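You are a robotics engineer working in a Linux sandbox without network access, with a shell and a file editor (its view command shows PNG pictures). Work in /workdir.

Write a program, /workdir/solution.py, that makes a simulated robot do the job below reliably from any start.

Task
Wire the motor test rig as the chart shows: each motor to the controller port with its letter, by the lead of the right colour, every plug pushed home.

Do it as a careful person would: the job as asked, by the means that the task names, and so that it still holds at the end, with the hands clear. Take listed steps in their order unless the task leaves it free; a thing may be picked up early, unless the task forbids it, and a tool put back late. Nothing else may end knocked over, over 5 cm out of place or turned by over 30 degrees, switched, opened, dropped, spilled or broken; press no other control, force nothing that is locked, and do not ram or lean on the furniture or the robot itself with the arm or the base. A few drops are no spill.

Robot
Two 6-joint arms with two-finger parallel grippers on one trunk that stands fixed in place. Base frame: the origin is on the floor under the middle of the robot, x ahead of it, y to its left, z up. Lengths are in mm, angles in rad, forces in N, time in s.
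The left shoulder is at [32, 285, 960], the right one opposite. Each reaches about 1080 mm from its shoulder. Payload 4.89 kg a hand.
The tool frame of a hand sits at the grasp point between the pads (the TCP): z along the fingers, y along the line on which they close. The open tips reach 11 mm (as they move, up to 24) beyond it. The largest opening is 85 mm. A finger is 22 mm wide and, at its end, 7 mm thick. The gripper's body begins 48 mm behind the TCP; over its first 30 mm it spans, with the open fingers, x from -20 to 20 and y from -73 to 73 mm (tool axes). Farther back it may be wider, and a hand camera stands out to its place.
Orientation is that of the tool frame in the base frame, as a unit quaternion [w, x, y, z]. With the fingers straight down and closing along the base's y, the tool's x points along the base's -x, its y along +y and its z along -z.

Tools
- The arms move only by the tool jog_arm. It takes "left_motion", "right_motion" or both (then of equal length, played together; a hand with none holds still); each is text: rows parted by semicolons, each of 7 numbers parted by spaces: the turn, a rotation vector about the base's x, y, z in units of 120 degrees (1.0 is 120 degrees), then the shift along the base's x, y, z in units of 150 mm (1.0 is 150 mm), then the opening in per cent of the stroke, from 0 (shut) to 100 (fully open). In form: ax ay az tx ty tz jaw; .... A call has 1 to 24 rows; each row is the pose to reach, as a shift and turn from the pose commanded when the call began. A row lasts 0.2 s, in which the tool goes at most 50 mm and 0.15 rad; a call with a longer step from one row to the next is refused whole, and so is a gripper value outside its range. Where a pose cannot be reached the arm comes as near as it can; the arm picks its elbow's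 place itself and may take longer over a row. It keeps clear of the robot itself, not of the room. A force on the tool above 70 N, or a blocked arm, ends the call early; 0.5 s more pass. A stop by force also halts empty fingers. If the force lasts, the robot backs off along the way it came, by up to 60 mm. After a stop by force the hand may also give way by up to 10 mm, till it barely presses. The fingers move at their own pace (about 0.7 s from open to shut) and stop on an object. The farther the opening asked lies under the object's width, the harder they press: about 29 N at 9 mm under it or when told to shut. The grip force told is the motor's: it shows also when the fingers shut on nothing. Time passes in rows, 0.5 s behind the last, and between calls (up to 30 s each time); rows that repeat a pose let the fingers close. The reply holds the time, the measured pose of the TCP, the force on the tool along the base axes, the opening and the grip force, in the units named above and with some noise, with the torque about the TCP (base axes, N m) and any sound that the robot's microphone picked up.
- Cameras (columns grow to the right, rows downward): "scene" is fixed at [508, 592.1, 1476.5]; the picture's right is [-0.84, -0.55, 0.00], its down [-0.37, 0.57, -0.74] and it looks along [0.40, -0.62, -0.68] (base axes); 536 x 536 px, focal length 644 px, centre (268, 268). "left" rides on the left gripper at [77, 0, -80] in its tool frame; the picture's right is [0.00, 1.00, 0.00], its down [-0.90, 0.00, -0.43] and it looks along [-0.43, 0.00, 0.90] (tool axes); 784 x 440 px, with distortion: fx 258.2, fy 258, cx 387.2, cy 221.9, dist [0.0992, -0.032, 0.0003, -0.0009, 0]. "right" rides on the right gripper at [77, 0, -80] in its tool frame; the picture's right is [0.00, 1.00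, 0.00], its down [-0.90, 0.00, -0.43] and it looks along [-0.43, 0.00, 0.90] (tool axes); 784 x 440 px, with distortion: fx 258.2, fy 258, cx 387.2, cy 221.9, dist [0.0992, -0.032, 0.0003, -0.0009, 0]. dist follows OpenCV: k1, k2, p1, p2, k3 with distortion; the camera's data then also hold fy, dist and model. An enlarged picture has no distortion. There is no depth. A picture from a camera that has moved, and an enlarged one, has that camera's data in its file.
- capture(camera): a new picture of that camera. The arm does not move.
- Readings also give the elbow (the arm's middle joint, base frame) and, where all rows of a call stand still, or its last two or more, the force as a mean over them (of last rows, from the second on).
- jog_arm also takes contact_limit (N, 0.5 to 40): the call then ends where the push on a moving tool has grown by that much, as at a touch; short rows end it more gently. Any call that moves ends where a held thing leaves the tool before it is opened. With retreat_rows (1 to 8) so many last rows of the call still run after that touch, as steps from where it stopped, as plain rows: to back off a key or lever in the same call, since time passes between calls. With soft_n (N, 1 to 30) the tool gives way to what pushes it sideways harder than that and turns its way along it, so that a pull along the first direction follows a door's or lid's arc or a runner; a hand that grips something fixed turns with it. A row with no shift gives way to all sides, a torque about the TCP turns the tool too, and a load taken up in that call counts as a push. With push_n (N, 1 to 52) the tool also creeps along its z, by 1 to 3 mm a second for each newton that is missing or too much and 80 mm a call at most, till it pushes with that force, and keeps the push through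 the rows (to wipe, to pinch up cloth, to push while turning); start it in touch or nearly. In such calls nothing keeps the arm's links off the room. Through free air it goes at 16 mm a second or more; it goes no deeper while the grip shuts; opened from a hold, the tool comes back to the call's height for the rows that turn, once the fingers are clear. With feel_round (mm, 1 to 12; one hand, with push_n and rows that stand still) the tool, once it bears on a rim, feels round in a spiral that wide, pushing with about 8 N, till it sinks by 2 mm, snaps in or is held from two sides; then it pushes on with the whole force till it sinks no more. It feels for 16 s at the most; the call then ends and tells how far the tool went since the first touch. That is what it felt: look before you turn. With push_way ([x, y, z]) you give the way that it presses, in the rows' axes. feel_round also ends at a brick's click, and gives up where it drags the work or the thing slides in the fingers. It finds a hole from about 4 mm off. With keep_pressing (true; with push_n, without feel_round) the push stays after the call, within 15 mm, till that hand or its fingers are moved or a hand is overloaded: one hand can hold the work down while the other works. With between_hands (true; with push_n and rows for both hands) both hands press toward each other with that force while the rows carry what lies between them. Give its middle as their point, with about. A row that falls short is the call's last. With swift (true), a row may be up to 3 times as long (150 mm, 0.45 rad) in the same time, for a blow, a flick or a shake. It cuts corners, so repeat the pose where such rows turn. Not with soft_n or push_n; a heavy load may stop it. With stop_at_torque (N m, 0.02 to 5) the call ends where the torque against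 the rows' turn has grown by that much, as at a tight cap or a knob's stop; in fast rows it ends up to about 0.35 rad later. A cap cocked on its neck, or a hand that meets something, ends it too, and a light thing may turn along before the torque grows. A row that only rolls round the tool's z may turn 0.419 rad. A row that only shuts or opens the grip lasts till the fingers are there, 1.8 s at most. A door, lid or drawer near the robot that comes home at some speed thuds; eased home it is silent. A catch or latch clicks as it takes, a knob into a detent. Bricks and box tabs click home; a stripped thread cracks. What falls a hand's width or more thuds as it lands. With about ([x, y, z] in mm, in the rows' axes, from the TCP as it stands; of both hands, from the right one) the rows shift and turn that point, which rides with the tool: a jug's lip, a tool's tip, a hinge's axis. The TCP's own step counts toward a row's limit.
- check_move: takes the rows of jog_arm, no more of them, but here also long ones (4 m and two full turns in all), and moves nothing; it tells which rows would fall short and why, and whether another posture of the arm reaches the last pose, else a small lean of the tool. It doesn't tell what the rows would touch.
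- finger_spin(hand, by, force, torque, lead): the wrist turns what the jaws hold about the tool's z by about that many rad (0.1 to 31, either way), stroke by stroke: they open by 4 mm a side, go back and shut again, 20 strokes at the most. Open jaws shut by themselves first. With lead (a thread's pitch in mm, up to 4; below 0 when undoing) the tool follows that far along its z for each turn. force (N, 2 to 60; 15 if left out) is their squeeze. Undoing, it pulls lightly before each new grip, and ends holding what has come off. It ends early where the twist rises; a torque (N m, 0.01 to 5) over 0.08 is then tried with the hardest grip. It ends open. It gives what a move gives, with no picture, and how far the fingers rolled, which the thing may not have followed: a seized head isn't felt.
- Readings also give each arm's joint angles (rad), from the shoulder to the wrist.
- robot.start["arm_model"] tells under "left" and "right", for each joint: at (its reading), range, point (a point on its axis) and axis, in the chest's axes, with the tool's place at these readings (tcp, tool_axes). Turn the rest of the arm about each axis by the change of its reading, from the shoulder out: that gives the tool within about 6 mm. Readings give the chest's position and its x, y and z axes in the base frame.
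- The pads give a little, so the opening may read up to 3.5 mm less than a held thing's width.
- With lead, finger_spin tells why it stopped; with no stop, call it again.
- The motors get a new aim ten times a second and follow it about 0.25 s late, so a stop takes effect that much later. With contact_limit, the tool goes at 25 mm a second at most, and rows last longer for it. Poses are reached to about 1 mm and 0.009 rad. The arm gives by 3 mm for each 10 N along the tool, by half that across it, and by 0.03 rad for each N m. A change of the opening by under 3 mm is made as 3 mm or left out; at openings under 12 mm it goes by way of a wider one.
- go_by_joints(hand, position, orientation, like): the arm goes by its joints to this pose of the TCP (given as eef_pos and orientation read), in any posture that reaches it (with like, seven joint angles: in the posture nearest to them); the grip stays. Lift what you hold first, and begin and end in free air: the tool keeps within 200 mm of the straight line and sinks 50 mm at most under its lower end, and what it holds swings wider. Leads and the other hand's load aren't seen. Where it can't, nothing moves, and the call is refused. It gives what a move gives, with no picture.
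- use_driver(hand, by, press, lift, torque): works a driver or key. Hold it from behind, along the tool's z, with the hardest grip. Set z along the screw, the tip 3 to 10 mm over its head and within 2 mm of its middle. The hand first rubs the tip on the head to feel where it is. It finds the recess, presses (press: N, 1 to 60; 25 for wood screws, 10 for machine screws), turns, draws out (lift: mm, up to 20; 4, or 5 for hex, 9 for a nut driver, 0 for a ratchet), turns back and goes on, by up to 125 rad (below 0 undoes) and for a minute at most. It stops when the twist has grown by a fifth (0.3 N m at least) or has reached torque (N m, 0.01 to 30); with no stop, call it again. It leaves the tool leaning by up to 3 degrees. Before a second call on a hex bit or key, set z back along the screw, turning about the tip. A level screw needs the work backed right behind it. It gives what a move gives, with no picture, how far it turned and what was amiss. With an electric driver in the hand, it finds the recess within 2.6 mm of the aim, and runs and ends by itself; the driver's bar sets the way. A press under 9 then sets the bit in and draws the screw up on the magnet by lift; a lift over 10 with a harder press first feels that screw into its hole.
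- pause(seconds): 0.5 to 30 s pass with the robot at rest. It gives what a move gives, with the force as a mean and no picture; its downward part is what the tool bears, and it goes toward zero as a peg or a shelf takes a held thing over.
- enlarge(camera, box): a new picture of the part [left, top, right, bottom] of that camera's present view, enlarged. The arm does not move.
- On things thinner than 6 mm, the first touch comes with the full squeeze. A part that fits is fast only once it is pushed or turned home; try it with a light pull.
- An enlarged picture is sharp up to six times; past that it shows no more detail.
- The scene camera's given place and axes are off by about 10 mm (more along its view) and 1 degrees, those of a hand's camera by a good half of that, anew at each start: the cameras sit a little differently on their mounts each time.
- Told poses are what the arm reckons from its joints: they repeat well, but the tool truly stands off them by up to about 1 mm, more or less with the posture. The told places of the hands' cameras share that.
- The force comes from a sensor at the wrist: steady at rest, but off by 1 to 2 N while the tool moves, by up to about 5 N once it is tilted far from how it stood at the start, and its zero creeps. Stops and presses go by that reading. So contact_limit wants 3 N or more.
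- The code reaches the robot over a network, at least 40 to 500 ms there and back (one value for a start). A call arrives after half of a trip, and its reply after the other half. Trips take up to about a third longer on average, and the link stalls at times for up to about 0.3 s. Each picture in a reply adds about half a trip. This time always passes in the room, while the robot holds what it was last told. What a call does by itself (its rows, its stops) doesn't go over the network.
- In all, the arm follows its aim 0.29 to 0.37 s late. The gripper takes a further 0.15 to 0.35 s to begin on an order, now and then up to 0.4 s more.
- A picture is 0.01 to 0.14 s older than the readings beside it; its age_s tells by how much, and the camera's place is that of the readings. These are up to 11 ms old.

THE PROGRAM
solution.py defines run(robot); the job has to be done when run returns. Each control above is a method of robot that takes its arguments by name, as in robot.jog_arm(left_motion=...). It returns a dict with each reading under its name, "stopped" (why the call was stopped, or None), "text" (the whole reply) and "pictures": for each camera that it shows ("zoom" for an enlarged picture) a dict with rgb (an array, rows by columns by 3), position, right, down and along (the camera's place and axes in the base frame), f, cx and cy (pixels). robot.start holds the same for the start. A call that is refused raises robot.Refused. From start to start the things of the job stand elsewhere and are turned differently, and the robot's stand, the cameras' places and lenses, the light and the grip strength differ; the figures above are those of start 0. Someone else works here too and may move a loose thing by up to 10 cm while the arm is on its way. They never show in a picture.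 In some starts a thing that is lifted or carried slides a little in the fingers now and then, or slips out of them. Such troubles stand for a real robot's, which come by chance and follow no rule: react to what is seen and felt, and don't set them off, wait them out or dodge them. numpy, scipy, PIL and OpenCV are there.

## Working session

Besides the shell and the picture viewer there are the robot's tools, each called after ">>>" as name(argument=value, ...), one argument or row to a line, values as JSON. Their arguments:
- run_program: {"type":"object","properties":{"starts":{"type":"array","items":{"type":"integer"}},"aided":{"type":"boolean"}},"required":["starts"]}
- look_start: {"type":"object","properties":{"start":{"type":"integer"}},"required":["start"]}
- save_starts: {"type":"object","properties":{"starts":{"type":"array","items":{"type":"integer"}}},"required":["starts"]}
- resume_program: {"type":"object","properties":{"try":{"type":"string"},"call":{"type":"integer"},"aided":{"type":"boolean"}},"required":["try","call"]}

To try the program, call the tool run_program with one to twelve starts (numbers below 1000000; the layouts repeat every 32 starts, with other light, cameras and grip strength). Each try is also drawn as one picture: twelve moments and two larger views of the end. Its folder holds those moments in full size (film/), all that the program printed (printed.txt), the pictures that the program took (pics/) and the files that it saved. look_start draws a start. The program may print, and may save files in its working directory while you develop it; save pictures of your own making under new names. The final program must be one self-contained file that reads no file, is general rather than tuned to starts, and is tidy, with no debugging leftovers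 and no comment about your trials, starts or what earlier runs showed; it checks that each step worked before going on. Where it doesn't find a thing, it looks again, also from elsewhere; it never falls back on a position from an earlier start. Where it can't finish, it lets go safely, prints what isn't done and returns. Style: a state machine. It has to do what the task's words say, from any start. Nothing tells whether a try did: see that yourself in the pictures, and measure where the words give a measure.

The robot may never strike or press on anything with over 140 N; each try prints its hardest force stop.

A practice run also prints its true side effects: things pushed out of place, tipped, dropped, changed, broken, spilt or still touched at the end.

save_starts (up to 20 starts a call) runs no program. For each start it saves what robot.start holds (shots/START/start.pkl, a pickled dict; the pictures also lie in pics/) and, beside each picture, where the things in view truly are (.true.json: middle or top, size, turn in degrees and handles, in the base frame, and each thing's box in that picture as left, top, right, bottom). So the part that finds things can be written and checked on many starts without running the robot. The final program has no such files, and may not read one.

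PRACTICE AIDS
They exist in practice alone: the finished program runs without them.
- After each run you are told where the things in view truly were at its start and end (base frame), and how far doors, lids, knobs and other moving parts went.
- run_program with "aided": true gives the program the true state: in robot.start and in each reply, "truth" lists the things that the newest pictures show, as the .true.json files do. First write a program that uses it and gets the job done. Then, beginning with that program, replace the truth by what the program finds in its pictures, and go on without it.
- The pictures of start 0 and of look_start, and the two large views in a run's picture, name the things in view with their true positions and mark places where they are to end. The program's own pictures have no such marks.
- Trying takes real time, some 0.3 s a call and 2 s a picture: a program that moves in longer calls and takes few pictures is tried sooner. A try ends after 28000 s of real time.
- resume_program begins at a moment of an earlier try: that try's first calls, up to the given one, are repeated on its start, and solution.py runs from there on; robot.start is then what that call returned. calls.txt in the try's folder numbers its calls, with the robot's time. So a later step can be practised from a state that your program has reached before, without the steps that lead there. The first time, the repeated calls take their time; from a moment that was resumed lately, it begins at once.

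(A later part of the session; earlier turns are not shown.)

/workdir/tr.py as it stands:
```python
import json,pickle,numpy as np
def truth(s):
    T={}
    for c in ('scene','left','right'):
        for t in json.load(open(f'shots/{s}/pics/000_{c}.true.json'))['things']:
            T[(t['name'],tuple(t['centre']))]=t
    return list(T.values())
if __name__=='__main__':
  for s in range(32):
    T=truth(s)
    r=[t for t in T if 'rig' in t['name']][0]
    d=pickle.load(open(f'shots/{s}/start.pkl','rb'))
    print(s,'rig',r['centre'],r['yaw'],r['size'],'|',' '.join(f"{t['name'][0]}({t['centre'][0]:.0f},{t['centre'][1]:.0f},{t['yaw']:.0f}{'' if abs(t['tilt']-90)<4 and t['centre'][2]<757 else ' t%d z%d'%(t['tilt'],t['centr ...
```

```bash
cd /workdir && cat src/b_rig.py src/d_leads.py src/dev.py src/main.py mk.py lib.py pv.py
```

```text
# ---------------------------------------------------------------- the rig

BENCH_HEIGHT = 750.0  # first guess; the rig's sockets give the measured one
PORT_PITCH, MOTOR_PITCH, ROW_GAP = 36.0, 57.0, 60.0
PORT_HEIGHT, MOTOR_HEIGHT = 44.0, 68.0
# Socket mouths, ports first, from left to right. Rig frame: on the bench under the middle port, x to the motors.
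SOCKETS = np.array([(0, PORT_PITCH * k, PORT_HEIGHT) for k in (2, 1, 0, -1, -2)]
                   + [(ROW_GAP, MOTOR_PITCH * k, MOTOR_HEIGHT) for k in (2, 1, 0, -1, -2)])
RIG_CORNERS = np.array([(x, y, z) for x, z in ((-41, 0), (-41, 12), (35, 70), (112, 70), (112, 0)) for y in (-147, 147)])
# Middles and half sizes of the board, the controller, its ports and the motors.
RIG_BOXES = [((35, 0, 5), (76, 146, 5)), ((-10, 0, 17), (25, 100, 17)), ((0, 0, 22), (10, 82, 22)),
             ((72, 0, 31), (26, 138, 31)), ((60, 0, 34), (10, 124, 34))]


def find_slots(view):
    """Pixel middles of the dark, convex holes in bright patches."""
    grey = blur(view.rgb.min(2), 0.7)
    reach = int(view.f / 25) | 1
    bright = (grey > 0.58 * cv2.dilate(grey, np.ones((reach, reach), np.uint8))) & (grey > 40)
    contours, tree = cv2.findContours(bright.astype(np.uint8), cv2.RETR_CCOMP, cv2.CHAIN_APPROX_NONE)
    middles = []
    for contour, links in zip(contours, tree[0] if contours else ()):
        m = cv2.moments(contour)
        size = m["m00"] / view.f ** 2
        if links[3] >= 0 and 1e-4 < size < 8e-3 and m["m00"] > 0.88 * cv2.contourArea(cv2.convexHull(contour)):
            middles.append((m["m10"] / m["m00"], m["m01"] / m["m00"]))
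    return np.array(middles).reshape(-1, 2)


def match_slots(view, slots, rig, tolerance):
    """The sockets that have a slot within tolerance (mm) of where they should show, and those slots."""
    if not len(slots):
        return np.zeros(0, int), slots
    sockets = rig.to_world(SOCKETS)
    apart = np.linalg.norm(view.project(sockets)[:, None] - slots, axis=2) / view.scale(sockets.mean(0))
    seen = np.flatnonzero(apart.min(1) < tolerance)
    return seen, slots[apart.argmin(1)[seen]]


def pair_slots(view, rig):
    """Like match_slots, for a camera or a rig that may be off by some 30 mm."""
    slots = find_slots(view)
    expected = view.project(rig.to_world(SOCKETS))
    scale = view.scale(rig.to_world(SOCKETS.mean(0)))
    shifts = sorted((s - e for s in slots for e in expected if norm(s - e) < 34 * scale), key=norm) or [np.zeros(2)]
    shift = max(shifts, key=lambda d: len(match_slots(view, slots - d, rig, 7)[0]))
    seen, pixels = match_slots(view, slots - shift, rig, 7)
    if len(seen) < 5 or seen.min() > 4 or seen.max() < 5:
        return seen[:0], pixels[:0]
    warp = cv2.estimateAffine2D(pixels + shift, expected[seen], ransacReprojThreshold=2.5 * scale)[0]
    if warp is None:
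        return seen[:0], pixels[:0]
    seen, pixels = match_slots(view, slots @ warp[:, :2].T + warp[:, 2], rig, 3)
    return seen, np.linalg.solve(warp[:, :2], (pixels - warp[:, 2]).T).T


def rig_frame(x):
    return Pose(x[:3], turn(Z * x[3]))


def spot_rig(view):
    """The rig's frame from one picture, or None."""
    slots = find_slots(view)
    best, most = None, 6
    for bench in BENCH_HEIGHT + np.array([0, -25, 25, -50, 50]):
        points = view.on_level(slots, bench + PORT_HEIGHT)
            for steps in (2, 3, 4):
                if abs(norm(a - b) / steps - PORT_PITCH) > 2.5:
                    continue
                for first in range(5 - steps):
                    middle = a + (b - a) * (2 - first) / steps
                    x = np.r_[middle[:2], bench, azimuth(a - b) - math.pi / 2]
                    count = len(match_slots(view, slots, rig_frame(x), 7)[0])
                    if count > most:
                        best, most = x, count
    if best is None:
        return None
    seen, pixels = match_slots(view, slots, rig_frame(best), 7)
    return rig_frame(least_squares(lambda x: (view.project(rig_frame(x).to_world(SOCKETS[seen])) - pixels).ravel(),
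                                   best, loss="soft_l1").x)


def calibrate(views, rig):
    """Fit the rig's frame and how the cameras sit on their mounts to pictures (hand, view) of the slots."""
    matches = [(hand, view, *pair_slots(view, rig)) for hand, view in views]
    matches = [m for m in matches if len(m[2]) >= 5]
    if sum(m[0] == "left" for m in matches) < 3 or sum(m[0] == "right" for m in matches) < 1:
        raise Setback("too few pictures show the rig's sockets")

    def mounts(x):
        return {h: Pose(m[:3], turn(m[3:] / 300)) for h, m in zip(HANDS, x[4:].reshape(2, 6))}

    def misfit(x):
        sockets, mount, out = rig_frame(x).to_world(SOCKETS), mounts(x), []
        for hand, view, seen, pixels in matches:
            view.pose = view.told @ mount[hand]
            out.append((view.project(sockets[seen]) - pixels).ravel() * (1.0 if hand == "left" else 0.3))
        return np.concatenate(out + [0.15 * x[4:]])

    fit = least_squares(misfit, np.r_[rig.p, azimuth(rig.R[:, 0]), np.zeros(12)], loss="soft_l1", x_scale="jac")
    if np.median(np.abs(misfit(fit.x))) > 1.2:
        raise Setback("the pictures of the rig do not agree")
    return rig_frame(fit.x), mounts(fit.x)


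def socket_white(views, rig):
    """The colour in which these pictures show the white sockets."""
    rims = rig.to_world(SOCKETS[:, None] + [[0, 6, 0], [0, -6, 0]]).reshape(-1, 3)
    return np.median(np.vstack([view.sample(rims[view.shows(rims)]) for view in views]), axis=0)


def track_rig(view, rig, empty):
    """The rig's frame, brought up to date by the slots of its empty sockets, and the sockets that were seen."""
    slots, empty = find_slots(view), np.array(empty)
    if not len(slots):
        return rig, []
    sockets, yaw = rig.to_world(SOCKETS[empty]), azimuth(rig.R[:, 0])
    found = np.array([view.on_level(slots, z) for z in sockets[:, 2]])

    def pairs(x):
        apart = np.linalg.norm(found - rig_frame(x).to_world(SOCKETS[empty])[:, None], axis=2)
        seen = np.flatnonzero(apart.min(1) < 4.5)
        return seen, found[seen, apart.argmin(1)[seen]]

    def merit(x):
        moved = norm(x[:3] - rig.p) + 100 * abs(x[3] - yaw)
        return len(pairs(x)[0]) - moved / 150 - 1.1 * (moved > 12)

    guesses = [np.r_[rig.p, yaw]]
    for k, spin in itertools.product(range(len(empty)), np.arange(-30, 31, 2) * DEG):
        origins = found[k] - turn(Z * (yaw + spin)) @ SOCKETS[empty[k]]
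        guesses += [np.r_[origin, yaw + spin] for origin in origins if norm(origin - rig.p) < 140]
    best = max(guesses, key=merit)
    seen, points = pairs(best)
    if not len(seen):
        return rig, []
    flat = least_squares(lambda v: np.r_[(rig_frame([*v[:2], rig.p[2], v[2]]).to_world(SOCKETS[empty[seen]]) - points).ravel(),
                                         20 * (v[2] - best[3])], best[[0, 1, 3]], loss="soft_l1", x_scale=[1, 1, 0.01]).x
    return rig_frame([*flat[:2], rig.p[2], flat[2]]), list(empty[seen])


# ---------------------------------------------------------------- leads on the bench

def hue_gap(rgb, colour):
    """Angle between each pixel's colour and a given one."""
    length = np.linalg.norm(rgb, axis=-1) + 1e-3
    return np.arccos(np.clip(rgb @ unit(colour).astype(np.float32) / length, -1, 1))


def ground(level, scale):
    """The median of a 0..1 image over some 50 mm round each pixel."""
    shrink = min(1.0, 0.5 / scale)
    small = cv2.resize(np.clip(level, 0, 1) * 255, None, fx=shrink, fy=shrink, interpolation=cv2.INTER_AREA)
    small = cv2.medianBlur(small.astype(np.uint8), max(3, int(50 * scale * shrink) | 1))
    return cv2.resize(small.astype(np.float32) / 255, level.shape[::-1])


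def lead_map(rgb, colour, scale):
    """How much each pixel looks like a slim thing of this colour (0..1), at scale pixels per mm."""
    rgb = blur(rgb, max(0.6, 0.4 * scale))
    gap = hue_gap(rgb, COLOURS[colour])
    if colour == "white":
        level = rgb.min(2) / (1.3 * WHITE) / (1 + (gap / (7 * DEG)) ** 2)
        return np.clip(np.log((level + 0.02) / np.maximum(ground(level, scale) + 0.02, 0.18)) / 0.7, 0, 1)
    level = np.clip(rgb.max(2) / (0.1 * WHITE) - 0.6, 0, 1) / (1 + (gap / (11 * DEG)) ** 4)
    return np.clip(level - ground(level, scale), 0, 1)


def spread(seeds, mask, limit=170):
    """Distance in pixels from the seeds, measured inside the mask."""
    distance = np.where(seeds, 0, limit).astype(np.float32)
    reached = seeds.astype(np.uint8)
    for step in range(1, limit):
        grown = cv2.dilate(reached, disc(1) if step % 3 else None) & mask
        distance[(grown > 0) & (reached == 0)] = step
        reached |= grown
    return distance


# Points along a cord; there, its azimuth toward the nearer plug, its straightness and its length to that plug;
# the leads that lie across it; how much it looks like a whole lead.
Lead = collections.namedtuple("Lead", "spots courses straight from_plug under score")


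class BenchMap:
    """The bench from straight above, one pixel a mm, made from one picture."""

    def __init__(self, view, centre, rig):
        self.points = sheet(np.r_[centre[:2], rig.p[2] + 2], -Y, -X, 720, 520, 1.0)
        rgb, self.seen = view.sample(self.points), view.shows(self.points)
        outline = self.cells(view.on_level(view.project(rig.to_world(RIG_CORNERS)), rig.p[2]))
        off_rig = cv2.fillConvexPoly(np.ones(self.seen.shape, np.uint8), cv2.convexHull(outline.astype(np.int32)), 0)
        self.seen &= off_rig > 0
        if self.seen.sum() < 2000:
            raise Setback("the picture does not show the bench")
        bench = np.median(rgb[self.seen & (hue_gap(rgb, COLOURS["white"]) < 12 * DEG)], axis=0)
        rgb[~self.seen] = bench
        self.maps = {c: lead_map(rgb, c, 1.0) for c in COLOURS}
        self.masks = {c: (m > 0.5).astype(np.uint8) for c, m in self.maps.items()}
        floor = (blur(rgb, 2.0) @ [1.0, -1.25, 0] > 0) & self.seen
        beyond = floor.sum(1) > np.maximum(0.55 * self.seen.sum(1), 40)
        self.edge = self.points[beyond, 0, 0].max(initial=0.0)
        self.clutter = np.maximum.reduce([cv2.dilate(m, disc(1)) for m in self.masks.values()]).astype(np.float32)

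    def cells(self, points):
        """Column and row of points on the bench."""
        return (self.points[0, 0, :2] - np.asarray(points)[..., :2])[..., ::-1]

    def lead(self, colour):
        """The lead of a colour, or None if nothing in view looks like it."""
        own = cv2.morphologyEx(self.masks[colour], cv2.MORPH_CLOSE, disc(1))
        others = np.maximum.reduce([m for c, m in self.masks.items() if c != colour])
        joined = own | cv2.dilate(others, disc(2)) & cv2.morphologyEx(cv2.dilate(own, disc(2)), cv2.MORPH_CLOSE, disc(9))
        thickness = cv2.distanceTransform(own, cv2.DIST_L2, 5)
        plugs = cv2.morphologyEx(own, cv2.MORPH_OPEN, disc(5))
        level = blur(self.maps[colour], 1.5)
        gy, gx = np.gradient(level)
        xx, yy, xy = blur(gx * gx, 4), blur(gy * gy, 4), blur(gx * gy, 4)
        across = 0.5 * np.arctan2(2 * xy, xx - yy)
        straight = np.hypot(xx - yy, 2 * xy) / (xx + yy + 1e-6)
        cell = np.stack(np.meshgrid(np.arange(own.shape[1]), np.arange(own.shape[0])), -1)
        step = np.stack([np.cos(across), np.sin(across)], -1)
        cord = ((level >= sample(level, cell + step)) & (level >= sample(level, cell - step)) & (straight > 0.5)
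                & (thickness > 0.9) & (cv2.dilate(plugs, disc(3)) == 0))
        labels, count = ndimage.label(joined, np.ones((3, 3)))
        length, bulk = (np.bincount(labels[m > 0], minlength=count + 1) for m in (cord, plugs))
        score = np.minimum(length, 280) - 0.3 * np.abs(bulk - 600) - 1000 * (bulk < 120)
        score[0] = -np.inf
        best = score.argmax()
        if score[best] < -30 or length[best] < 70:
            return None
        whole = (labels == best).astype(np.uint8)
        rows, columns = np.nonzero(whole)
        cut = np.s_[rows.min():rows.max() + 1, columns.min():columns.max() + 1]
        from_plug = np.zeros(own.shape)
        from_plug[cut] = spread(plugs[cut] & whole[cut], whole[cut])
        pieces = ndimage.label(own & whole, np.ones((3, 3)))[0]
        near = sum(cv2.dilate((pieces == n + 1).astype(np.uint8), disc(8)).astype(int)
                   for n in np.flatnonzero(np.bincount(pieces.ravel())[1:] > 25))
        under = {c for c, m in self.masks.items() if c != colour and np.sum(m & whole & (near > 1)) > 10}
        cord &= whole > 0
        spots, distance = self.points[cord], from_plug[cord]
        courses = -across[cord]
        apart = spots[None] - spots[:, None]
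        ahead = apart[..., 0] * np.cos(courses)[:, None] + apart[..., 1] * np.sin(courses)[:, None]
        rising = np.sum(ahead * (distance - distance[:, None]) * (np.linalg.norm(apart, axis=2) < 8), axis=1) > 0
        return Lead(spots, wrap(courses + math.pi * rising), straight[cord], distance, under, score[best])

    def crowding(self, spot, course):
        """How much of the fingers' way round a spot on a cord is taken by leads (0..1)."""
        across = heading(course + math.pi / 2)
        cells = self.cells([sheet(spot + side * 11.5 * across, across, heading(course), 12, 28, 2.0) for side in (-1, 1)])
        return float(np.mean(sample(self.clutter, cells)))


def desc(p): return f"p={p.p} tilt={math.acos(np.clip(-p.R[2,2],-1,1))/DEG:.1f} nose={p.R[:,2]} wide_az={azimuth(p.R[:,0])/DEG:.1f}"
# ---- hooks
import pickle, time, os
_T0 = time.time()
_N = [0]
TAG = ['']
np.set_printoptions(precision=2, suppress=True, linewidth=200)
_look = Hands.look
def _save(name, obj):
    pickle.dump(obj, open(name, 'wb'))
def _dlook(self, hand, target, width):
    v = _look(self, hand, target, width)
    _N[0] += 1
    v.n = _N[0]
    import sys
    tag = sys._getframe(1).f_code.co_name
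    rec = dict(n=v.n, tag=tag, note=TAG[0], hand=hand, jpg=cv2.imencode('.png', np.clip(v.rgb * self.white[hand] / WHITE + .5, 0, 255).astype(np.uint8)[:, :, ::-1])[1], white=self.white[hand], f=v.f, centre=v.centre, told=(v.told.p, v.told.R), pose=(v.pose.p, v.pose.R),
               tools={h: (self.measured(h).p, self.measured(h).R, self.gap(h)) for h in HANDS}, target=np.array(target), clock=self.reply['clock'])
    _save('v%03d.pkl' % v.n, rec)
    return v
Hands.look = _dlook
_play = Hands.play
def _dplay(self, paths, **o):
    import sys
    r = _play(self, paths, **o)
    with open('moves.txt', 'a') as f:
        fr = sys._getframe(1); names = []
        while fr and len(names) < 4: names.append(fr.f_code.co_name); fr = fr.f_back
        for h in paths:
            print('#%d' % CALLS[0], '%.1f' % self.reply['clock'], 'rt%.0f' % (time.time() - _T0), '<'.join(names), h, len(paths[h]), paths[h][-1].p.round(1), self.measured(h).p, 'F', self.force(h), 'gap', self.gap(h), o or '', r or '',
              [l for l in self.reply['text'].split('\n') if not l.startswith(('left', 'right', 'chest', 'clock'))] or '', file=f)
    return r
Hands.play = _dplay

CALLS = [0]
RESUME = None
class _Counted:
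    def __init__(self, robot): self._r = robot; self.start = robot.start; self.Refused = robot.Refused
    def __getattr__(self, name):
        f = getattr(self._r, name)
        def g(**k):
            r = f(**k)
            CALLS[0] += 1
            return r
        return g
class _P(pickle.Pickler):
    def persistent_id(self, o):
        if isinstance(o, _Counted): return 'robot'
        if isinstance(o, type) and globals().get(o.__name__) is o: return 'C' + o.__name__
class _U(pickle.Unpickler):
    def persistent_load(self, k): return _ROBOT[0] if k == 'robot' else globals()[k[1:]]
_ROBOT = [None]
def _checkpoint(job, name):
    import copy, io, zlib
    j = copy.copy(job); h = j.hands = copy.copy(job.hands); j.bench = j.lead = None
    h.reply = {k: v for k, v in h.reply.items() if k not in ('pictures', 'truth')}
    h.lens = {k: dict(v, rgb=np.zeros(v['rgb'].shape[:2] + (0,))) for k, v in h.lens.items()}
    if j.room: j.room = copy.copy(j.room); j.room.hands = h
    b = io.BytesIO(); _P(b, 1).dump((j, name, CALLS[0], _N[0]))
    open('state_%03d_%s.bin' % (CALLS[0], name), 'wb').write(zlib.compress(b.getvalue()))
def begin(robot):
    import io, zlib
    robot = _ROBOT[0] = _Counted(robot)
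    if RESUME is None:
        job = Job(robot); return job, job.find_rig
    job, name, CALLS[0], _N[0] = _U(io.BytesIO(zlib.decompress(RESUME))).load()
    print('resumed', name, np.array(robot.start.get('left_eef_pos', [0, 0, 0])) - job.hands.reply['left_eef_pos'], np.array(robot.start.get('right_eef_pos', [0, 0, 0])) - job.hands.reply['right_eef_pos'])
    return job, getattr(job, name)
def truth_of(job, cam='left'):
    t = job.hands.robot.capture(camera=cam).get('truth') or []
    return [(x['centre'], x.get('yaw'), x.get('tilt')) for x in (t['things'] if isinstance(t, dict) else t) if x['name'] == job.colour + ' plug']
def steps(job, state, until=None):
    while state is not None and state.__name__ != until:
        TAG[0] = job.colour
        _checkpoint(job, state.__name__)
        print('--', state.__name__, job.colour, 'call', CALLS[0], 'pic', _N[0] + 1, 't', job.hands.reply['clock'])
        state = state()
    if state is not None: _checkpoint(job, state.__name__)
    return state

def run(robot):
    job, state = begin(robot)
    job.__dict__.setdefault('filled', []); job.__dict__.setdefault('held', {})
    try:
        steps(job, state)
    except Setback as e:
        import traceback; print(traceback.format_exc()[-700:])
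    print('real', time.time() - _T0)
#!/usr/bin/env python3
"""mk.py main.py [state.bin]"""
import sys,glob,py_compile
t=''.join(open(f).read() for f in sorted(glob.glob('/workdir/src/[a-h]_*.py')))
if len(sys.argv)>1:
    t+=open('/workdir/src/dev.py').read()
    if len(sys.argv)>2: t+='RESUME = %r\n'%open(glob.glob(sys.argv[2])[0],'rb').read()
    t+=open(sys.argv[1]).read()
open('/workdir/solution.py','w').write(t);py_compile.compile('/workdir/solution.py',doraise=True)
import glob,pickle,os,time
for _f in sorted(glob.glob('/workdir/src/[a-h]_*.py')):
    if os.path.basename(_f)[1]=='_': exec(compile(open(_f).read(),_f,'exec'))
from mont import mont
np.set_printoptions(precision=2,suppress=True,linewidth=200)
def load(run,n):
    r=pickle.load(open(glob.glob(f'/workdir/runs/{run}')[0]+f'/v{n:03d}.pkl','rb'))
    v=View.__new__(View);v.rgb=cv2.imdecode(r['jpg'],1)[:,:,::-1].astype(np.float32);v.rgb=(v.rgb*(WHITE/r.get('white',WHITE))).astype(np.float32);v.f=r['f'];v.centre=r['centre']
    v.told=Pose(*r['told']);v.pose=Pose(*r['pose']);v.r=r;v.n=n;v.hand=r['hand'];v.tag=r['tag']
    v.tools={h:Pose(*t[:2]) for h,t in r['tools'].items()};v.gaps={h:t[2] for h,t in r['tools'].items()}
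    v.clear=np.ones(v.rgb.shape[:2],np.float32);v.hide(placed(v.tools[v.hand],hand_balls(v.gaps[v.hand])[:FINGER_BALLS]))
    return v
def loadall(run): return [load(run,int(f[-7:-4])) for f in sorted(glob.glob(f'/workdir/runs/{run}/v???.pkl'))]
def bgr(v): return np.ascontiguousarray(np.clip(v.rgb if hasattr(v,'rgb') else v,0,255).astype(np.uint8)[:,:,::-1])
def dots(im,uv,col=(255,0,255),r=2):
    for u in np.reshape(uv,(-1,2)): cv2.circle(im,(int(u[0]*8),int(u[1]*8)),int(r*8),col,-1,cv2.LINE_AA,3)
    return im
def crop(v,plug,w=50,edges=True,extra=None):
    c=v.project(plug.to_world(PLUG_MIDDLE));s=v.scale(plug.p);k=300/(w*s)
    M=np.array([[k,0,150-k*c[0]],[0,k,150-k*c[1]]]);im=cv2.warpAffine(bgr(v),M,(300,300),flags=cv2.INTER_CUBIC)
    if edges: dots(im,visible_edges(v,plug)[1]*k+M[:,2],r=.9)
    if extra is not None: dots(im,v.project(extra)*k+M[:,2],(0,255,255),r=1.2)
    return im
exec(open('/workdir/src/dev.py').read().split('# ---- hooks')[0])
import sys
exec(open('lib.py').read())
run=sys.argv[1];ns=[int(x) for x in sys.argv[4:]]
A=[load(run,n) for n in ns]
mont([bgr(v) for v in A],int(sys.argv[2]),int(sys.argv[3]),labels=[f'{v.n} {v.tag}' for v in A])
```

```bash
cd /workdir && ls runs runs/019_start13 runs/019_start13/film; cat runs/019_start13/printed.txt; cat old_h_job_P.txt | sed -n 170,400p
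```

```text
runs:
003_start0
004_start0
005_start0
006_start0
007_start13
007_start2
007_start7
008_start13
008_start2
008_start20
008_start7
009_start13
009_start2
010_start13
010_start2
011_start13
012_start13
013_start13
014_start13
015_start13
016_start13
017_start13
018_start13
019_start13

runs/019_start13:
calls.txt
film
film.png
moves.txt
pics
printed.txt
solution.py
state_042_let_hang.bin
state_046_pinch_second.bin
v016.pkl
v017.pkl

runs/019_start13/film:
00_63s.png
01_69s.png
02_69s.png
03_77s.png
04_83s.png
05_88s.png
06_88s.png
07_94s.png
08_101s.png
09_107s.png
10_107s.png
11_108s.png
resumed let_hang [-0.1  0.  -0.4] [-0.1  0.2  0.1]
-- let_hang green call 42 pic 16 t 90.5
-- pinch_second green call 46 pic 16 t 100.8
plug fit 1.3159911310043748 (0.696262348231357, array([ 0.15,  0.05, -0.16, -0.03]))
B p=[  21.19  -54.42 -256.98] tilt=29.3 nose=[ 0.34  0.35 -0.87] wide_az=50.8
^^^^^^^^^^^
  File "solution.py", line 1529, in steps
    state = state()
  File "solution.py", line 1342, in pinch_second
    self.grasp_plug("right", fit, sightings, [nose_grip(Y), nose_grip(-Y)], PLUG_WIDE)
    ~~~~~~~~~~~~~~~^^^^^^^^^^^^^^^^^^^^^^^^^^^^^^^^^^^^^^^^^^^^^^^^^^^^^^^^^^^^^^^^^^^
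  File "solution.py", line 1275, in grasp_plug
    grip = first_of(enumerate(grips), lambda grip: all(
        ease(hand, pose) > 0.05 and room.clearance(hand, pose, other=other) > 0
        for pose in (plug @ grip, (plug @ grip).backed(50))))
  File "solution.py", line 1090, in first_of
    raise Setback("the arms have no pose for this step")
<run_path>.Setback: the arms have no pose for this step

real 79.65208601951599
        return self.take_first

    # ------------------------------------------------------------ from hand to hand

    def sight_plug(self, hand, expected, viewpoints, distance, rise=0, reach=36):
        """Find a hanging plug from two viewpoints (azimuth, lean), or from more if that fails."""
        middle = expected.to_world(PLUG_MIDDLE)
        top = self.hands.aim[HANDS[hand == "left"]].p[2] - middle[2]
        cord = np.array([[*(middle + Z * height), 25 + 0.2 * height] for height in np.arange(0, top, 30)])
        sightings = []
        for n, (toward, lean) in enumerate(np.radians(viewpoints)):
            wide = n > 2
            view = self.room.look_from(hand, middle + (10 + rise) * Z, toward, lean, distance + 60 * wide,
                                       460 if wide else 220 + 3 * rise, 8 * DEG, cord)
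            sightings.append(Sighting(view, self.colour, middle))
            for other in sightings[-2::-1][:2]:
                fit, merit = find_plug([other, sightings[-1]], expected, reach if n < 2 else 100)
                print("plug fit", merit, fit and (fit.agreement, fit.slips.ravel()))
                if merit > 1.1:
                    return fit, [other, sightings[-1]]
        raise Setback(f"could not find the hanging {self.colour} plug")

    def grasp_plug(self, fit, sightings, grips, width):
        """Close the left hand on a hanging plug by the first of these grips that is free."""
        hands, room, plug = self.hands, self.room, fit.plug
        hands.opening["left"] = width + 20
        other = room.other_arm("left")
        for grip in grips:
            poses = [(plug @ grip).backed(d) for d in (0, 50)]
            if all(ease("left", p) > 0.05 and room.clearance("left", p, other=other) > 1 for p in poses):
                break
        else:
            raise Setback("the left hand cannot get at the plug")
        room.travel("left", poses[1], np.array([[*plug.to_world([0, 0, -d]), 8] for d in (0, 15, 35, 55)]), rest=2)
        close = Sighting(hands.look("left", plug.to_world(PLUG_MIDDLE), 60), self.colour, plug.p)
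        before = plug
        plug, slips, agreement = fit_plug(sightings + [close], plug, (2.5, 1.5, 1.0, 0.7), True, slips=fit.slips)
        print("close fit", agreement, plug.p - before.p, turn_between(before.R, plug.R) / DEG, slips.ravel(), desc(plug), close.fill(plug, slips[2]))
        if close.fill(plug, slips[2]) < 0.2:
            raise Setback("the plug is not where it was seen")
        hands.settle("left", plug @ grip)
        self.held = hands.measured("left").inverse() @ plug
        gap = hands.jaws("left", 0.0)
        print("gap", gap)
        if not width - 3.5 < gap < width + 1.2:
            raise Setback(f"the fingers did not close squarely on the {self.colour} plug")
        self.check_held()

    def check_held(self):
        """Look at the plug between the left fingers and bring its place in the hand up to date."""
        hands = self.hands
        plug = hands.measured("left") @ self.held
        view = hands.look("left", plug.p, 60)
        view.clear[:] = 1
        sighting = Sighting(view, self.colour, plug.p)
        plug, _, agreement = fit_plug([sighting], plug, (2.5, 1.5, 1.0, 0.7), True, (0.05, 0.05, 0.05, 20, 20, 20))
        held = hands.measured("left").inverse() @ plug
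        print("held", agreement, (held.p - self.held.p) @ self.held.R, turn_between(self.held.R, held.R) @ self.held.R / DEG)

    def take_first(self):
        self.hands.opening["left"] = 60.0
        top = self.hands.aim["right"]
        expected = Pose(top.p - 235 * Z, axes(0.2 * X - Z, -X))
        fit, sightings = self.sight_plug("left", expected, [(-75, 32), (-15, 30), (-50, 25), (-100, 30), (10, 20)], 270)
        print("A", desc(fit.plug.shifted(-top.p)))
        self.grasp_plug(fit, sightings, [plug_grip(a * DEG, X) for a in (48, 42, 36, 54)], PLUG_THIN)
        return self.let_hang

    def let_hang(self):
        """The right hand lets go, and the left one holds the lead out with the other plug hanging."""
        hands, room, rig = self.hands, self.room, self.rig
        options = [(lean + 0.3 * abs(x) + 0.1 * abs(y - aside), Pose([rig.p[0] + x, y, rig.p[2] + 345], leaning(-20 * DEG, lean * DEG)))
                   for aside in [min(rig.p[1] - 260, -10)] for lean in (10, 18, 26, 34) for x in (0, -20, -40)
                   for y in aside + np.array([0, 30, 60])]
        hang = first_of(options, lambda pose: ease("left", pose) > 0.12)
        if hands.opening["right"] == 0:
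            options = [(abs(lean - 25) + abs(toward + 55), Pose(hang.p + 175 * heading(toward * DEG) - 70 * Z, leaning(5 * DEG, lean * DEG)))
                       for lean in (25, 35, 45) for toward in (-55, -70, -85)]
            room.together(hang, first_of(options, lambda pose: room.pair_clearance(hang, pose) > 10), speed=120.0)
            hands.jaws("right", 45.0)
            hands.move("right", hands.aim["right"].shifted([-20, -60, 40]))
        else:
            room.travel("left", hang, speed=120.0)
        return self.regrip

    def regrip(self):
        """The right hand takes the cord a little above the hanging plug."""
        hands, room = self.hands, self.room
        top = hands.aim["left"]
        toward = azimuth(-top.R[:, 0])
        expected = Pose(top.p + 52 * heading(toward) - 240 * Z, axes(-Z - 0.18 * heading(toward), heading(toward)))
        hands.opening["right"] = 60.0
        fit, sightings = self.sight_plug("right", expected, [(75, 36), (20, 34), (50, 28), (0, 30), (95, 40)], 320, 15)
        plug = fit.plug
        print("B", desc(Pose(top.p, turn(Z * toward)).inverse() @ plug))
        cord, shown = cord_from(sightings, plug, 70)
        spot, down = cord[13], unit(cord[11] - cord[14])
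        hands.opening["right"] = 34.0
        other = room.other_arm("right")
        twist = wrap(self.yaw - azimuth(plug.R[:, 0])) / DEG
        options = []
        for swing, slant in itertools.product(range(-10, 101, 10), (65, 58, 72)):
            level = heading(swing * DEG)
            R = axes(math.cos(slant * DEG) * down + math.sin(slant * DEG) * unit(level - down * (down @ level)), down)
            cost = abs(swing + twist - 50) + 0.6 * abs(swing - 45) + 2 * max(0, 10 - swing) + 2 * abs(slant - 65)
            options.append((cost, Pose(spot - R @ [0, 0, TIP - 12], R)))
        grip = first_of(options, lambda pose: all(
            ease("right", p) > 0.05 and room.clearance("right", p, other=other) > 5 for p in (pose, pose.backed(50))))
        room.travel("right", grip.backed(50), np.column_stack([cord[::4], np.full(len(cord[::4]), 8)]))
        hands.move("right", grip, speed=90.0)
        gap = hands.jaws("right", 0.0)
        print("cord", shown, spot - plug.p, "gap", gap, azimuth(grip.R[:, 2]) / DEG)
        if not 1.2 < gap < 5.5:
            raise Setback(f"the fingers missed the {self.colour} cord")
        self.dangling = grip.inverse() @ plug
        return self.plug_port

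    # ------------------------------------------------------------ into the sockets

    def seat(self, socket, height=0.0):
        """The left tool's pose with its plug so high over a socket: by ports from the front, by motors from the left."""
        poses = [self.rig @ Pose(SOCKETS[socket] + height * Z, axes(-Z, side * X)) @ self.held.inverse() for side in (-1, 1)]
        return max(poses, key=lambda pose: pose.R[:, 2] @ self.rig.R @ (X if socket < 5 else -Y))

    def dangle_pose(self, port, left_poses):
        """Where the right hand holds the second plug, ahead of the rig, while the left hand is at a port."""
        options = []
        for ahead, aside, toward in itertools.product((-85, -105), (-130, -110, -145), range(0, 81, 10)):
            place = self.rig.to_world([ahead, SOCKETS[port, 1] + aside, 62])
            R = axes(-Z, X) @ self.dangling.R.T
            R = turn(Z * (toward * DEG - azimuth(R[:, 2]))) @ R
            pose = Pose(place - R @ self.dangling.p, R)
            askew = wrap(azimuth(R @ self.dangling.R[:, 0]) - self.yaw, math.pi) / DEG
            options.append((abs(ahead + 85) + abs(aside + 130) + abs(askew) + askew ** 2 / 20 + 0.8 * abs(toward - 45), pose))
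        return first_of(options, lambda pose: all(self.room.pair_clearance(left, pose.shifted(rise * Z)) > 8 and ease("right", pose.shifted(rise * Z)) > 0.08
                                                  for left, rise in left_poses))

    def check_rig(self, socket):
        """Look at the rig from where the left hand is. Returns whether the socket's slot is in plain view."""
        view = self.hands.look("left", self.rig.to_world(SOCKETS[socket]), 300)
        rig, seen = track_rig(view, self.rig, [k for k in range(10) if k not in self.filled])
        print("rig", rig.p - self.rig.p, (azimuth(rig.R[:, 0]) - self.yaw) / DEG, np.array(seen))
        self.room.rig = rig
        return socket in seen

    def push_home(self, socket):
        hands = self.hands
        self.check_held()
        hands.settle("left", self.seat(socket, BLADE + 3))
        print("before", hands.force("left"))
        hands.play({"left": [hands.aim["left"]] * 3}, push_n=35, push_way=[0, 0, -1], feel_round=5)
        off = self.rig.to_local((hands.measured("left") @ self.held).p) - SOCKETS[socket]
        print("pushed", off, hands.force("left"), [l for l in hands.reply["text"].split("\n") if not l.startswith(("left", "right", "chest", "clock"))])
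        if "snap" not in hands.reply["text"]:
            raise Setback("the plug did not snap home")
        self.filled.append(socket)

    def let_go(self, socket, width):
        hands = self.hands
        hands.jaws("left", width + 11)
        touched = hands.feel("left", hands.aim["left"].backed(45), 4.0)
        print("backed", touched, hands.force("left"))
        hands.look("left", self.rig.to_world(SOCKETS[socket] + 5 * Z), 70)

    def plug_port(self):
        hands, room = self.hands, self.room
        port = self.wiring[self.colour][0]
        high = self.seat(port, 110)
        high = high.turned(self.rig.R[:, 1] * 15 * DEG, high.p).shifted(-20 * X)
        right = self.dangle_pose(port, [(high, 70), (self.seat(port, 25), 0)])
        room.together(high, right.shifted(70 * Z), speed=150.0, rest=2)
        print(self.check_rig(port))
        right = self.dangle_pose(port, [(self.seat(port, 25), 0)])
        room.together(self.seat(port, 25), right, speed=100.0, rest=1)
        self.push_home(port)
        self.let_go(port, PLUG_THIN)
        hands.move("left", hands.aim["left"].backed(60).shifted(30 * Y))
        return self.take_second

    def take_second(self):
        hands, room = self.hands, self.room
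        hands.opening["left"] = 45.0
        expected = hands.measured("right") @ self.dangling
        fit, sightings = self.sight_plug("left", expected, [(-20, 36), (-80, 32), (-50, 25), (-100, 30), (10, 20)], 230, reach=24)
        print("B2", desc(fit.plug), fit.plug.p - expected.p)
        side = Y * np.sign(fit.plug.R[1, 1])
        self.grasp_plug(fit, sightings, [plug_grip(a * DEG, side) for a in (33, 38, 44, 28)], PLUG_WIDE)
        hands.jaws("right", 28.0)
        hands.move("right", hands.aim["right"].backed(70), speed=100.0)
        room.travel("right", room.home("right"))
        return self.plug_motor

    def plug_motor(self):
        hands, room = self.hands, self.room
        port, motor = self.wiring[self.colour]
        high = self.seat(motor, 120)
        for ahead, aside in ((-70, -80), (30, -60)):
            place = self.rig.to_world([ahead, SOCKETS[port, 1] + aside, MOTOR_HEIGHT + 125])
            hands.move("left", Pose(place - high.R @ self.held.p, high.R), speed=100.0)
        hands.move("left", high, speed=100.0, rest=2)
        print(self.check_rig(motor), hands.force("left"))
        hands.move("left", self.seat(motor, 25), speed=80.0, rest=1)
        self.push_home(motor)
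        self.let_go(motor, PLUG_WIDE)
        hands.move("left", hands.aim["left"].backed(120), speed=80.0)
        print("out", hands.force("left"))
        room.look_from("left", self.rig.to_world([30, 0, 90]), self.yaw, 30 * DEG, 400, 480)
        room.travel("left", room.home("left"))
        self.todo.remove(self.colour)
        return self.choose_lead if self.todo else None


def run(robot):
    job = Job(robot)
    state = job.find_rig
    while state is not None:
        state = state()
```

View /workdir/runs/016_start13/film.png

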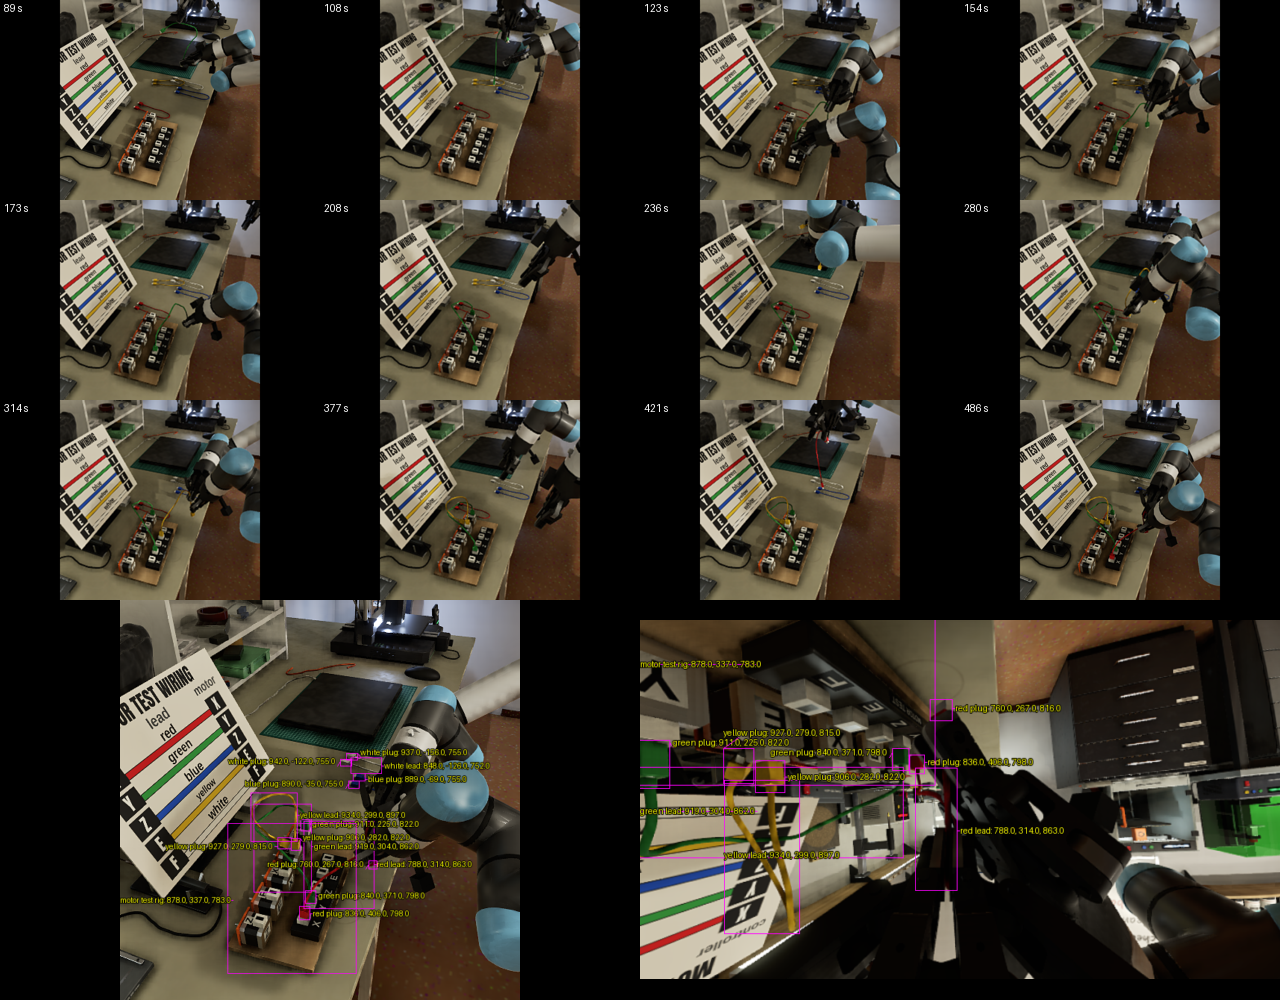

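View /workdir/runs/019_start13/film/11_108s.png

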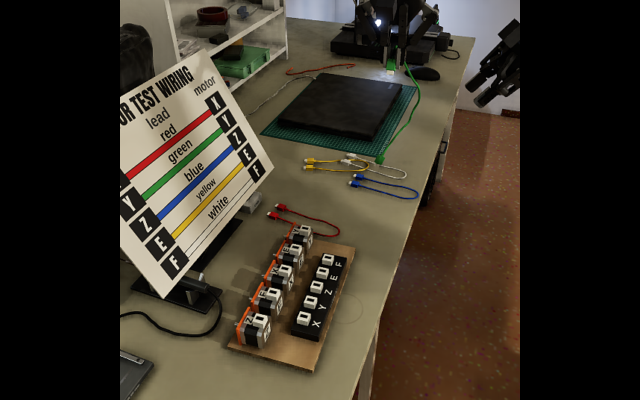

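```bash
cd /workdir && cat runs/018_start13/printed.txt | head -30; cat runs/018_start13/moves.txt | cut -c1-200; cat runs/019_start13/moves.txt | cut -c1-200; ls runs/018_start13 runs/018_start13/film; cat mont.py; cat k1.py k2.py t8.py
```

```text
resumed lift_lead [ 0.1 -0.1 -0.2] [-0.2  0.   0.1]
-- lift_lead green call 30 pic 12 t 65.1
-- take_first green call 31 pic 12 t 69.0
plug fit 1.4921487784389722 (0.7632389134172665, array([-0.2 , -0.14,  0.03,  0.17]))
A p=[  -9.47   -9.01 -219.52] tilt=11.3 nose=[ 0.17  0.1  -0.98] wide_az=-141.2
close fit 0.7609074880848494 [-0.44  0.49  0.31] [-0.31 -0.05 -0.08] [ 0.11  0.01 -0.33  0.21  0.02 -0.33] p=[882.14 -58.52 898.84] tilt=11.2 nose=[ 0.17  0.1  -0.98] wide_az=-141.2 0.9265996217727661
force [-0.8  0.9  1. ] [-0.2   0.77 -0.29]
gap 14.7
held 0.3997364307762 [-0.37  2.81 -0.07] [-0.08  0.23  0.  ]
-- let_hang green call 42 pic 16 t 90.5
-- pinch_second green call 46 pic 16 t 101.1
plug fit 1.2631869005813985 (0.6332991230144888, array([ 0.11,  0.18, -0.24, -0.14]))
B p=[  49.34  -48.36 -269.36] tilt=15.5 nose=[ 0.21  0.17 -0.96] wide_az=35.7
^^^^^^^^^^^
  File "solution.py", line 1528, in steps
    state = state()
  File "solution.py", line 1342, in pinch_second
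    self.grasp_plug("right", fit, sightings, [nose_grip(Y), nose_grip(-Y)], PLUG_WIDE)
    ~~~~~~~~~~~~~~~^^^^^^^^^^^^^^^^^^^^^^^^^^^^^^^^^^^^^^^^^^^^^^^^^^^^^^^^^^^^^^^^^^^
  File "solution.py", line 1275, in grasp_plug
    grip = first_of(enumerate(grips), lambda grip: all(
        ease(hand, pose) > 0.05 and room.clearance(hand, pose, other=other) > 0
        for pose in (plug @ grip, (plug @ grip).backed(50))))
  File "solution.py", line 1090, in first_of
    raise Setback("the arms have no pose for this step")
<run_path>.Setback: the arms have no pose for this step

real 146.73020267486572
#31 69.0 rt62 go<move<travel<lift_lead right 14 [ 892.1  -50.  1118.1] [ 892.4  -50.5 1118.1] F [-0.9 -0.7  0.1] gap 1.9   
#32 72.9 rt70 go<move<travel<look_from left 14 [ 865.4   43.4 1044.6] [ 864.9   43.8 1044.3] F [0.2 0.7 0.9] gap 60.5   
#34 76.8 rt78 go<move<travel<look_from left 10 [ 740.2  -10.6 1088.7] [ 739.3  -10.3 1088.3] F [-0.3  0.2  0.2] gap 60.5   
#35 78.9 rt82 go<move<travel<look_from left 5 [ 781.8  -21.8 1033.5] [ 781.4  -21.6 1033.7] F [-0.5  0.2  0.2] gap 60.5   
#37 83.0 rt91 go<move<travel<grasp_plug left 9 [849.6 -39.2 965.4] [848.8 -39.2 965.2] F [0.  1.1 0.7] gap 35.2   
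#39 86.6 rt99 go<move<settle<grasp_plug left 8 [874.2 -57.4 926.8] [873.4 -57.3 926.5] F [0.2 1.3 1.3] gap 35.2   
#40 88.4 rt103 go<move<settle<grasp_plug left 3 [875.  -57.4 927.1] [874.  -56.6 926.5] F [-0.8  0.9  1. ] gap 35.2   
#41 90.5 rt107 jaws<grasp_plug<take_first<steps left 3 [875.  -57.4 927.1] [874.8 -57.6 926.8] F [-0.9  1.   0.5] gap 14.7   
#43 93.8 rt116 go<together<let_hang<steps left 7 [ 818.5   -8.7 1037.6] [ 817.4   -8.6 1037.8] F [ 0.3  0.6 -0.2] gap 14.7   
#43 93.8 rt116 go<together<let_hang<steps right 7 [ 877.2 -126.7 1088.1] [ 878.4 -127.3 1088.1] F [-1.9 -1.   1.2] gap 1.9   
#44 96.4 rt122 go<together<let_hang<steps left 7 [ 842.1   40.  1148.1] [ 841.6   40.6 1148. ] F [0.  0.2 0. ] gap 14.7   
#44 96.4 rt122 go<together<let_hang<steps right 7 [ 942.4 -103.4 1058.1] [ 942.6 -103.6 1057.5] F [-1.9 -0.2  1.5] gap 1.9   
#45 98.5 rt127 jaws<let_hang<steps<run right 3 [ 942.4 -103.4 1058.1] [ 942.7 -103.9 1057.6] F [-1.8 -0.8  1.7] gap 45.4   
#46 101.1 rt132 go<move<let_hang<steps right 3 [ 922.4 -163.4 1098.1] [ 923.4 -162.5 1097.6] F [-1.4 -1.   1.2] gap 45.4   
#47 105.7 rt139 go<move<travel<look_from right 13 [ 830.2 -156.1 1066.4] [ 831.  -156.5 1066.6] F [-2.8 -2.  -0.4] gap 60.5   
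#49 109.8 rt145 go<move<travel<look_from right 11 [ 721.5  -56.6 1066.4] [ 721.6  -57.  1066.3] F [-2.6 -1.6  2.8] gap 60.5   
#43 94.0 rt55 go<together<let_hang<steps left 8 [ 793.5   26.3 1036.6] [ 792.5   26.9 1036.2] F [0.5 0.8 0. ] gap 14.7   
#43 94.0 rt55 go<together<let_hang<steps right 8 [ 805.1 -107.4 1087.1] [ 805.1 -108.1 1086.7] F [-1.8 -0.8  0.9] gap 1.9   
#44 96.6 rt61 go<together<let_hang<steps left 7 [ 792.1  110.  1146.1] [ 791.5  110.5 1145.9] F [ 0.1 -0.2 -0.5] gap 14.7   
#44 96.6 rt61 go<together<let_hang<steps right 7 [ 798.2  -64.9 1056.1] [ 798.6  -65.1 1056.2] F [-1.3 -1.4  0.1] gap 1.9   
#45 99.0 rt66 jaws<let_hang<steps<run right 3 [ 798.2  -64.9 1056.1] [ 798.6  -65.2 1056.2] F [-1.1 -1.8 -0.2] gap 45.4   
#46 100.8 rt69 go<move<let_hang<steps right 3 [ 778.2 -124.9 1096.1] [ 779.  -125.2 1096.6] F [-1.8 -1.5 -0.4] gap 45.4   
#47 103.2 rt73 go<move<travel<look_from right 6 [ 753.  -109.1 1052.5] [ 753.6 -109.7 1052.6] F [-3.1 -1.7 -0.1] gap 60.5   
#49 107.4 rt78 go<move<travel<look_from right 11 [ 644.4   -9.5 1052.5] [ 644.9   -9.7 1053.4] F [-2.  -1.4  2.1] gap 60.5   
runs/018_start13:
calls.txt
film
film.png
moves.txt
pics
printed.txt
solution.py
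state_030_lift_lead.bin
state_031_take_first.bin
state_042_let_hang.bin
state_046_pinch_second.bin
v012.pkl
v013.pkl
v014.pkl
v015.pkl
v016.pkl
v017.pkl

runs/018_start13/film:
00_0s.png
01_6s.png
02_25s.png
03_32s.png
04_47s.png
05_55s.png
06_69s.png
07_77s.png
08_88s.png
09_94s.png
10_110s.png
11_111s.png
import sys,pickle,cv2,numpy as np
def mont(ims,cols,w,out='v/a.jpg',labels=None):
    t=[]
    for k,i in enumerate(ims):
        i=cv2.resize(i,(w,round(i.shape[0]*w/i.shape[1])),interpolation=cv2.INTER_AREA if i.shape[1]>w else cv2.INTER_CUBIC)
        if labels: cv2.putText(i,str(labels[k]),(4,16),0,0.55,(255,0,255),2)
        t.append(i)
    rows=[]
    for k in range(0,len(t),cols):
        r=t[k:k+cols];h=max(i.shape[0] for i in r)
        r=[np.pad(i,((0,h-i.shape[0]),(0,0),(0,0))) for i in r]+[np.zeros((h,w,3),np.uint8)]*(cols-len(r))
        rows.append(np.hstack(r))
    cv2.imwrite(out,np.vstack(rows),[cv2.IMWRITE_JPEG_QUALITY,92])
if __name__=='__main__':
    d=pickle.load(open(sys.argv[1],'rb'));ks=sys.argv[4:] or list(d)
    mont([np.ascontiguousarray(d[k]['rgb'][:,:,::-1]) for k in ks],int(sys.argv[2]),int(sys.argv[3]),labels=ks)
exec(open('lib.py').read())
from tr import truth
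def rigs():
    out=[]
    for s in range(32):
        r=([t for t in truth(s) if 'rig' in t['name']]+[dict(centre=[800,250,783],yaw=-90)])[0]
        yaw=(r['yaw']+90)*DEG;c=np.array(r['centre'],float)
        out.append(Pose(np.r_[(c-35.5*heading(yaw))[:2],750],turn(Z*yaw)))
    return out
class H: opening={'left':30.,'right':3.}
if __name__=='__main__':
  R=rigs()
  print([(int(r.p[0]),int(r.p[1]),int(azimuth(r.R[:,0])/DEG)) for r in R])
  for s in sorted(range(32),key=lambda s:-norm(R[s].p-SHOULDER))[:4]+[min(range(32),key=lambda s:R[s].p[0]),min(range(32),key=lambda s:R[s].p[1])]:
    rig=R[s];room=Room(H,rig);room.chart=Pose(rig.p+[300,-80,200],axes(X,-Y))
    for m in (5,6,7,9):
        A=rig.to_world(SOCKETS[m]);best={}
        for psi,d,h,az,sl,ls in itertools.product((0,10,20,30,40,50),(170,),(80,),range(50,121,10),(65,80),(48,)):
            plug=Pose(np.r_[(A-d*heading(psi*DEG))[:2],750+h],axes(-Z,-heading(psi*DEG)))
            L=plug@plug_grip(ls*DEG,X)
            Rr=leaning(az*DEG,sl*DEG);Rt=Pose(plug.p+82*Z-Rr@[0,0,12],Rr)
            c=min(room.pair_clearance(L,Rt),room.pair_clearance(L.backed(50),Rt))
            if c>3: best.setdefault((psi,d),[]).append(az)
        print(s,rig.p[:2].round(),m,{k[0]:(min(v),max(v)) for k,v in best.items()})
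exec(open('k1.py').read().split("if __name__")[0])
R=rigs()
for s in (7,13,21,27,2,15,29,17):
    rig=R[s];job=Job.__new__(Job);job.hands=H;H.opening={'left':0.,'right':0.};job.room=room=Room(H,rig);room.chart=Pose(rig.p+[300,-80,200],axes(X,-Y))
    job.held={'left':plug_grip(36*DEG,Y).inverse(),'right':nose_grip(Y).inverse()};job.colour='c'
    out=[]
    for p,m in ((1,9),(3,8),(0,7),(4,6),(2,5)):
        job.wiring={'c':(p,m)}
        try:
            r=job.offer_pose([(job.seat(m,130),50),(job.seat(m,25),0)]);plug=r@job.held['right']
            take=plug@plug_grip(48*DEG,-X*np.sign(plug.R[0,0]))
            out.append(f"{(rig.to_local(plug.p)-[0,SOCKETS[m,1],0])[:2].round()} az{azimuth(r.R[:,2])/DEG:.0f} l{math.acos(-r.R[2,2])/DEG:.0f} e{ease('right',r):.2f} c{room_between(arm_balls('left',take,30.),arm_balls('right',r,15.)):.1f}")
        except Setback: out.append('none %.2f'%ease('left',job.seat(m,130)))
    print(s,out)
exec(open('lib.py').read())
import zlib,io
class _U(pickle.Unpickler):
    def persistent_load(self, k): return None if k == 'robot' else globals()[k[1:]]
def state(f): return _U(io.BytesIO(zlib.decompress(open(glob.glob(f)[0],'rb').read()))).load()[0]
if __name__=='__main__':
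  job=state('runs/013_start13/state_044_regrip.bin')
  print(job.rig.p,job.yaw/DEG,{h:(m.p,turn_between(np.eye(3),m.R)/DEG) for h,m in job.hands.mount.items()})
  run='013_start13'
  ims=[]
  for n in (16,17):
    v=load(run,n);im=bgr(v);dots(im,v.project(job.rig.to_world(SOCKETS)));ims.append(im)
  A=[load(run,n) for n in (16,17)]
  top=A[0].tools['left']
  e=Pose([893,33,824],axes([-0.1,0,-1],heading(25*DEG)))
  mids=[]
  for v,px in zip(A,((404/800*784,104/800*784),(401/800*784,76/800*784))):
    r=unit(v.rays(np.array(px)));mids.append((v.pose.p,r))
  (a,r),(b,s)=mids;t=np.linalg.lstsq(np.c_[r,-s],b-a,rcond=None)[0];print(a+t[0]*r,b+t[1]*s,t)
  mont(ims,2,800)
```

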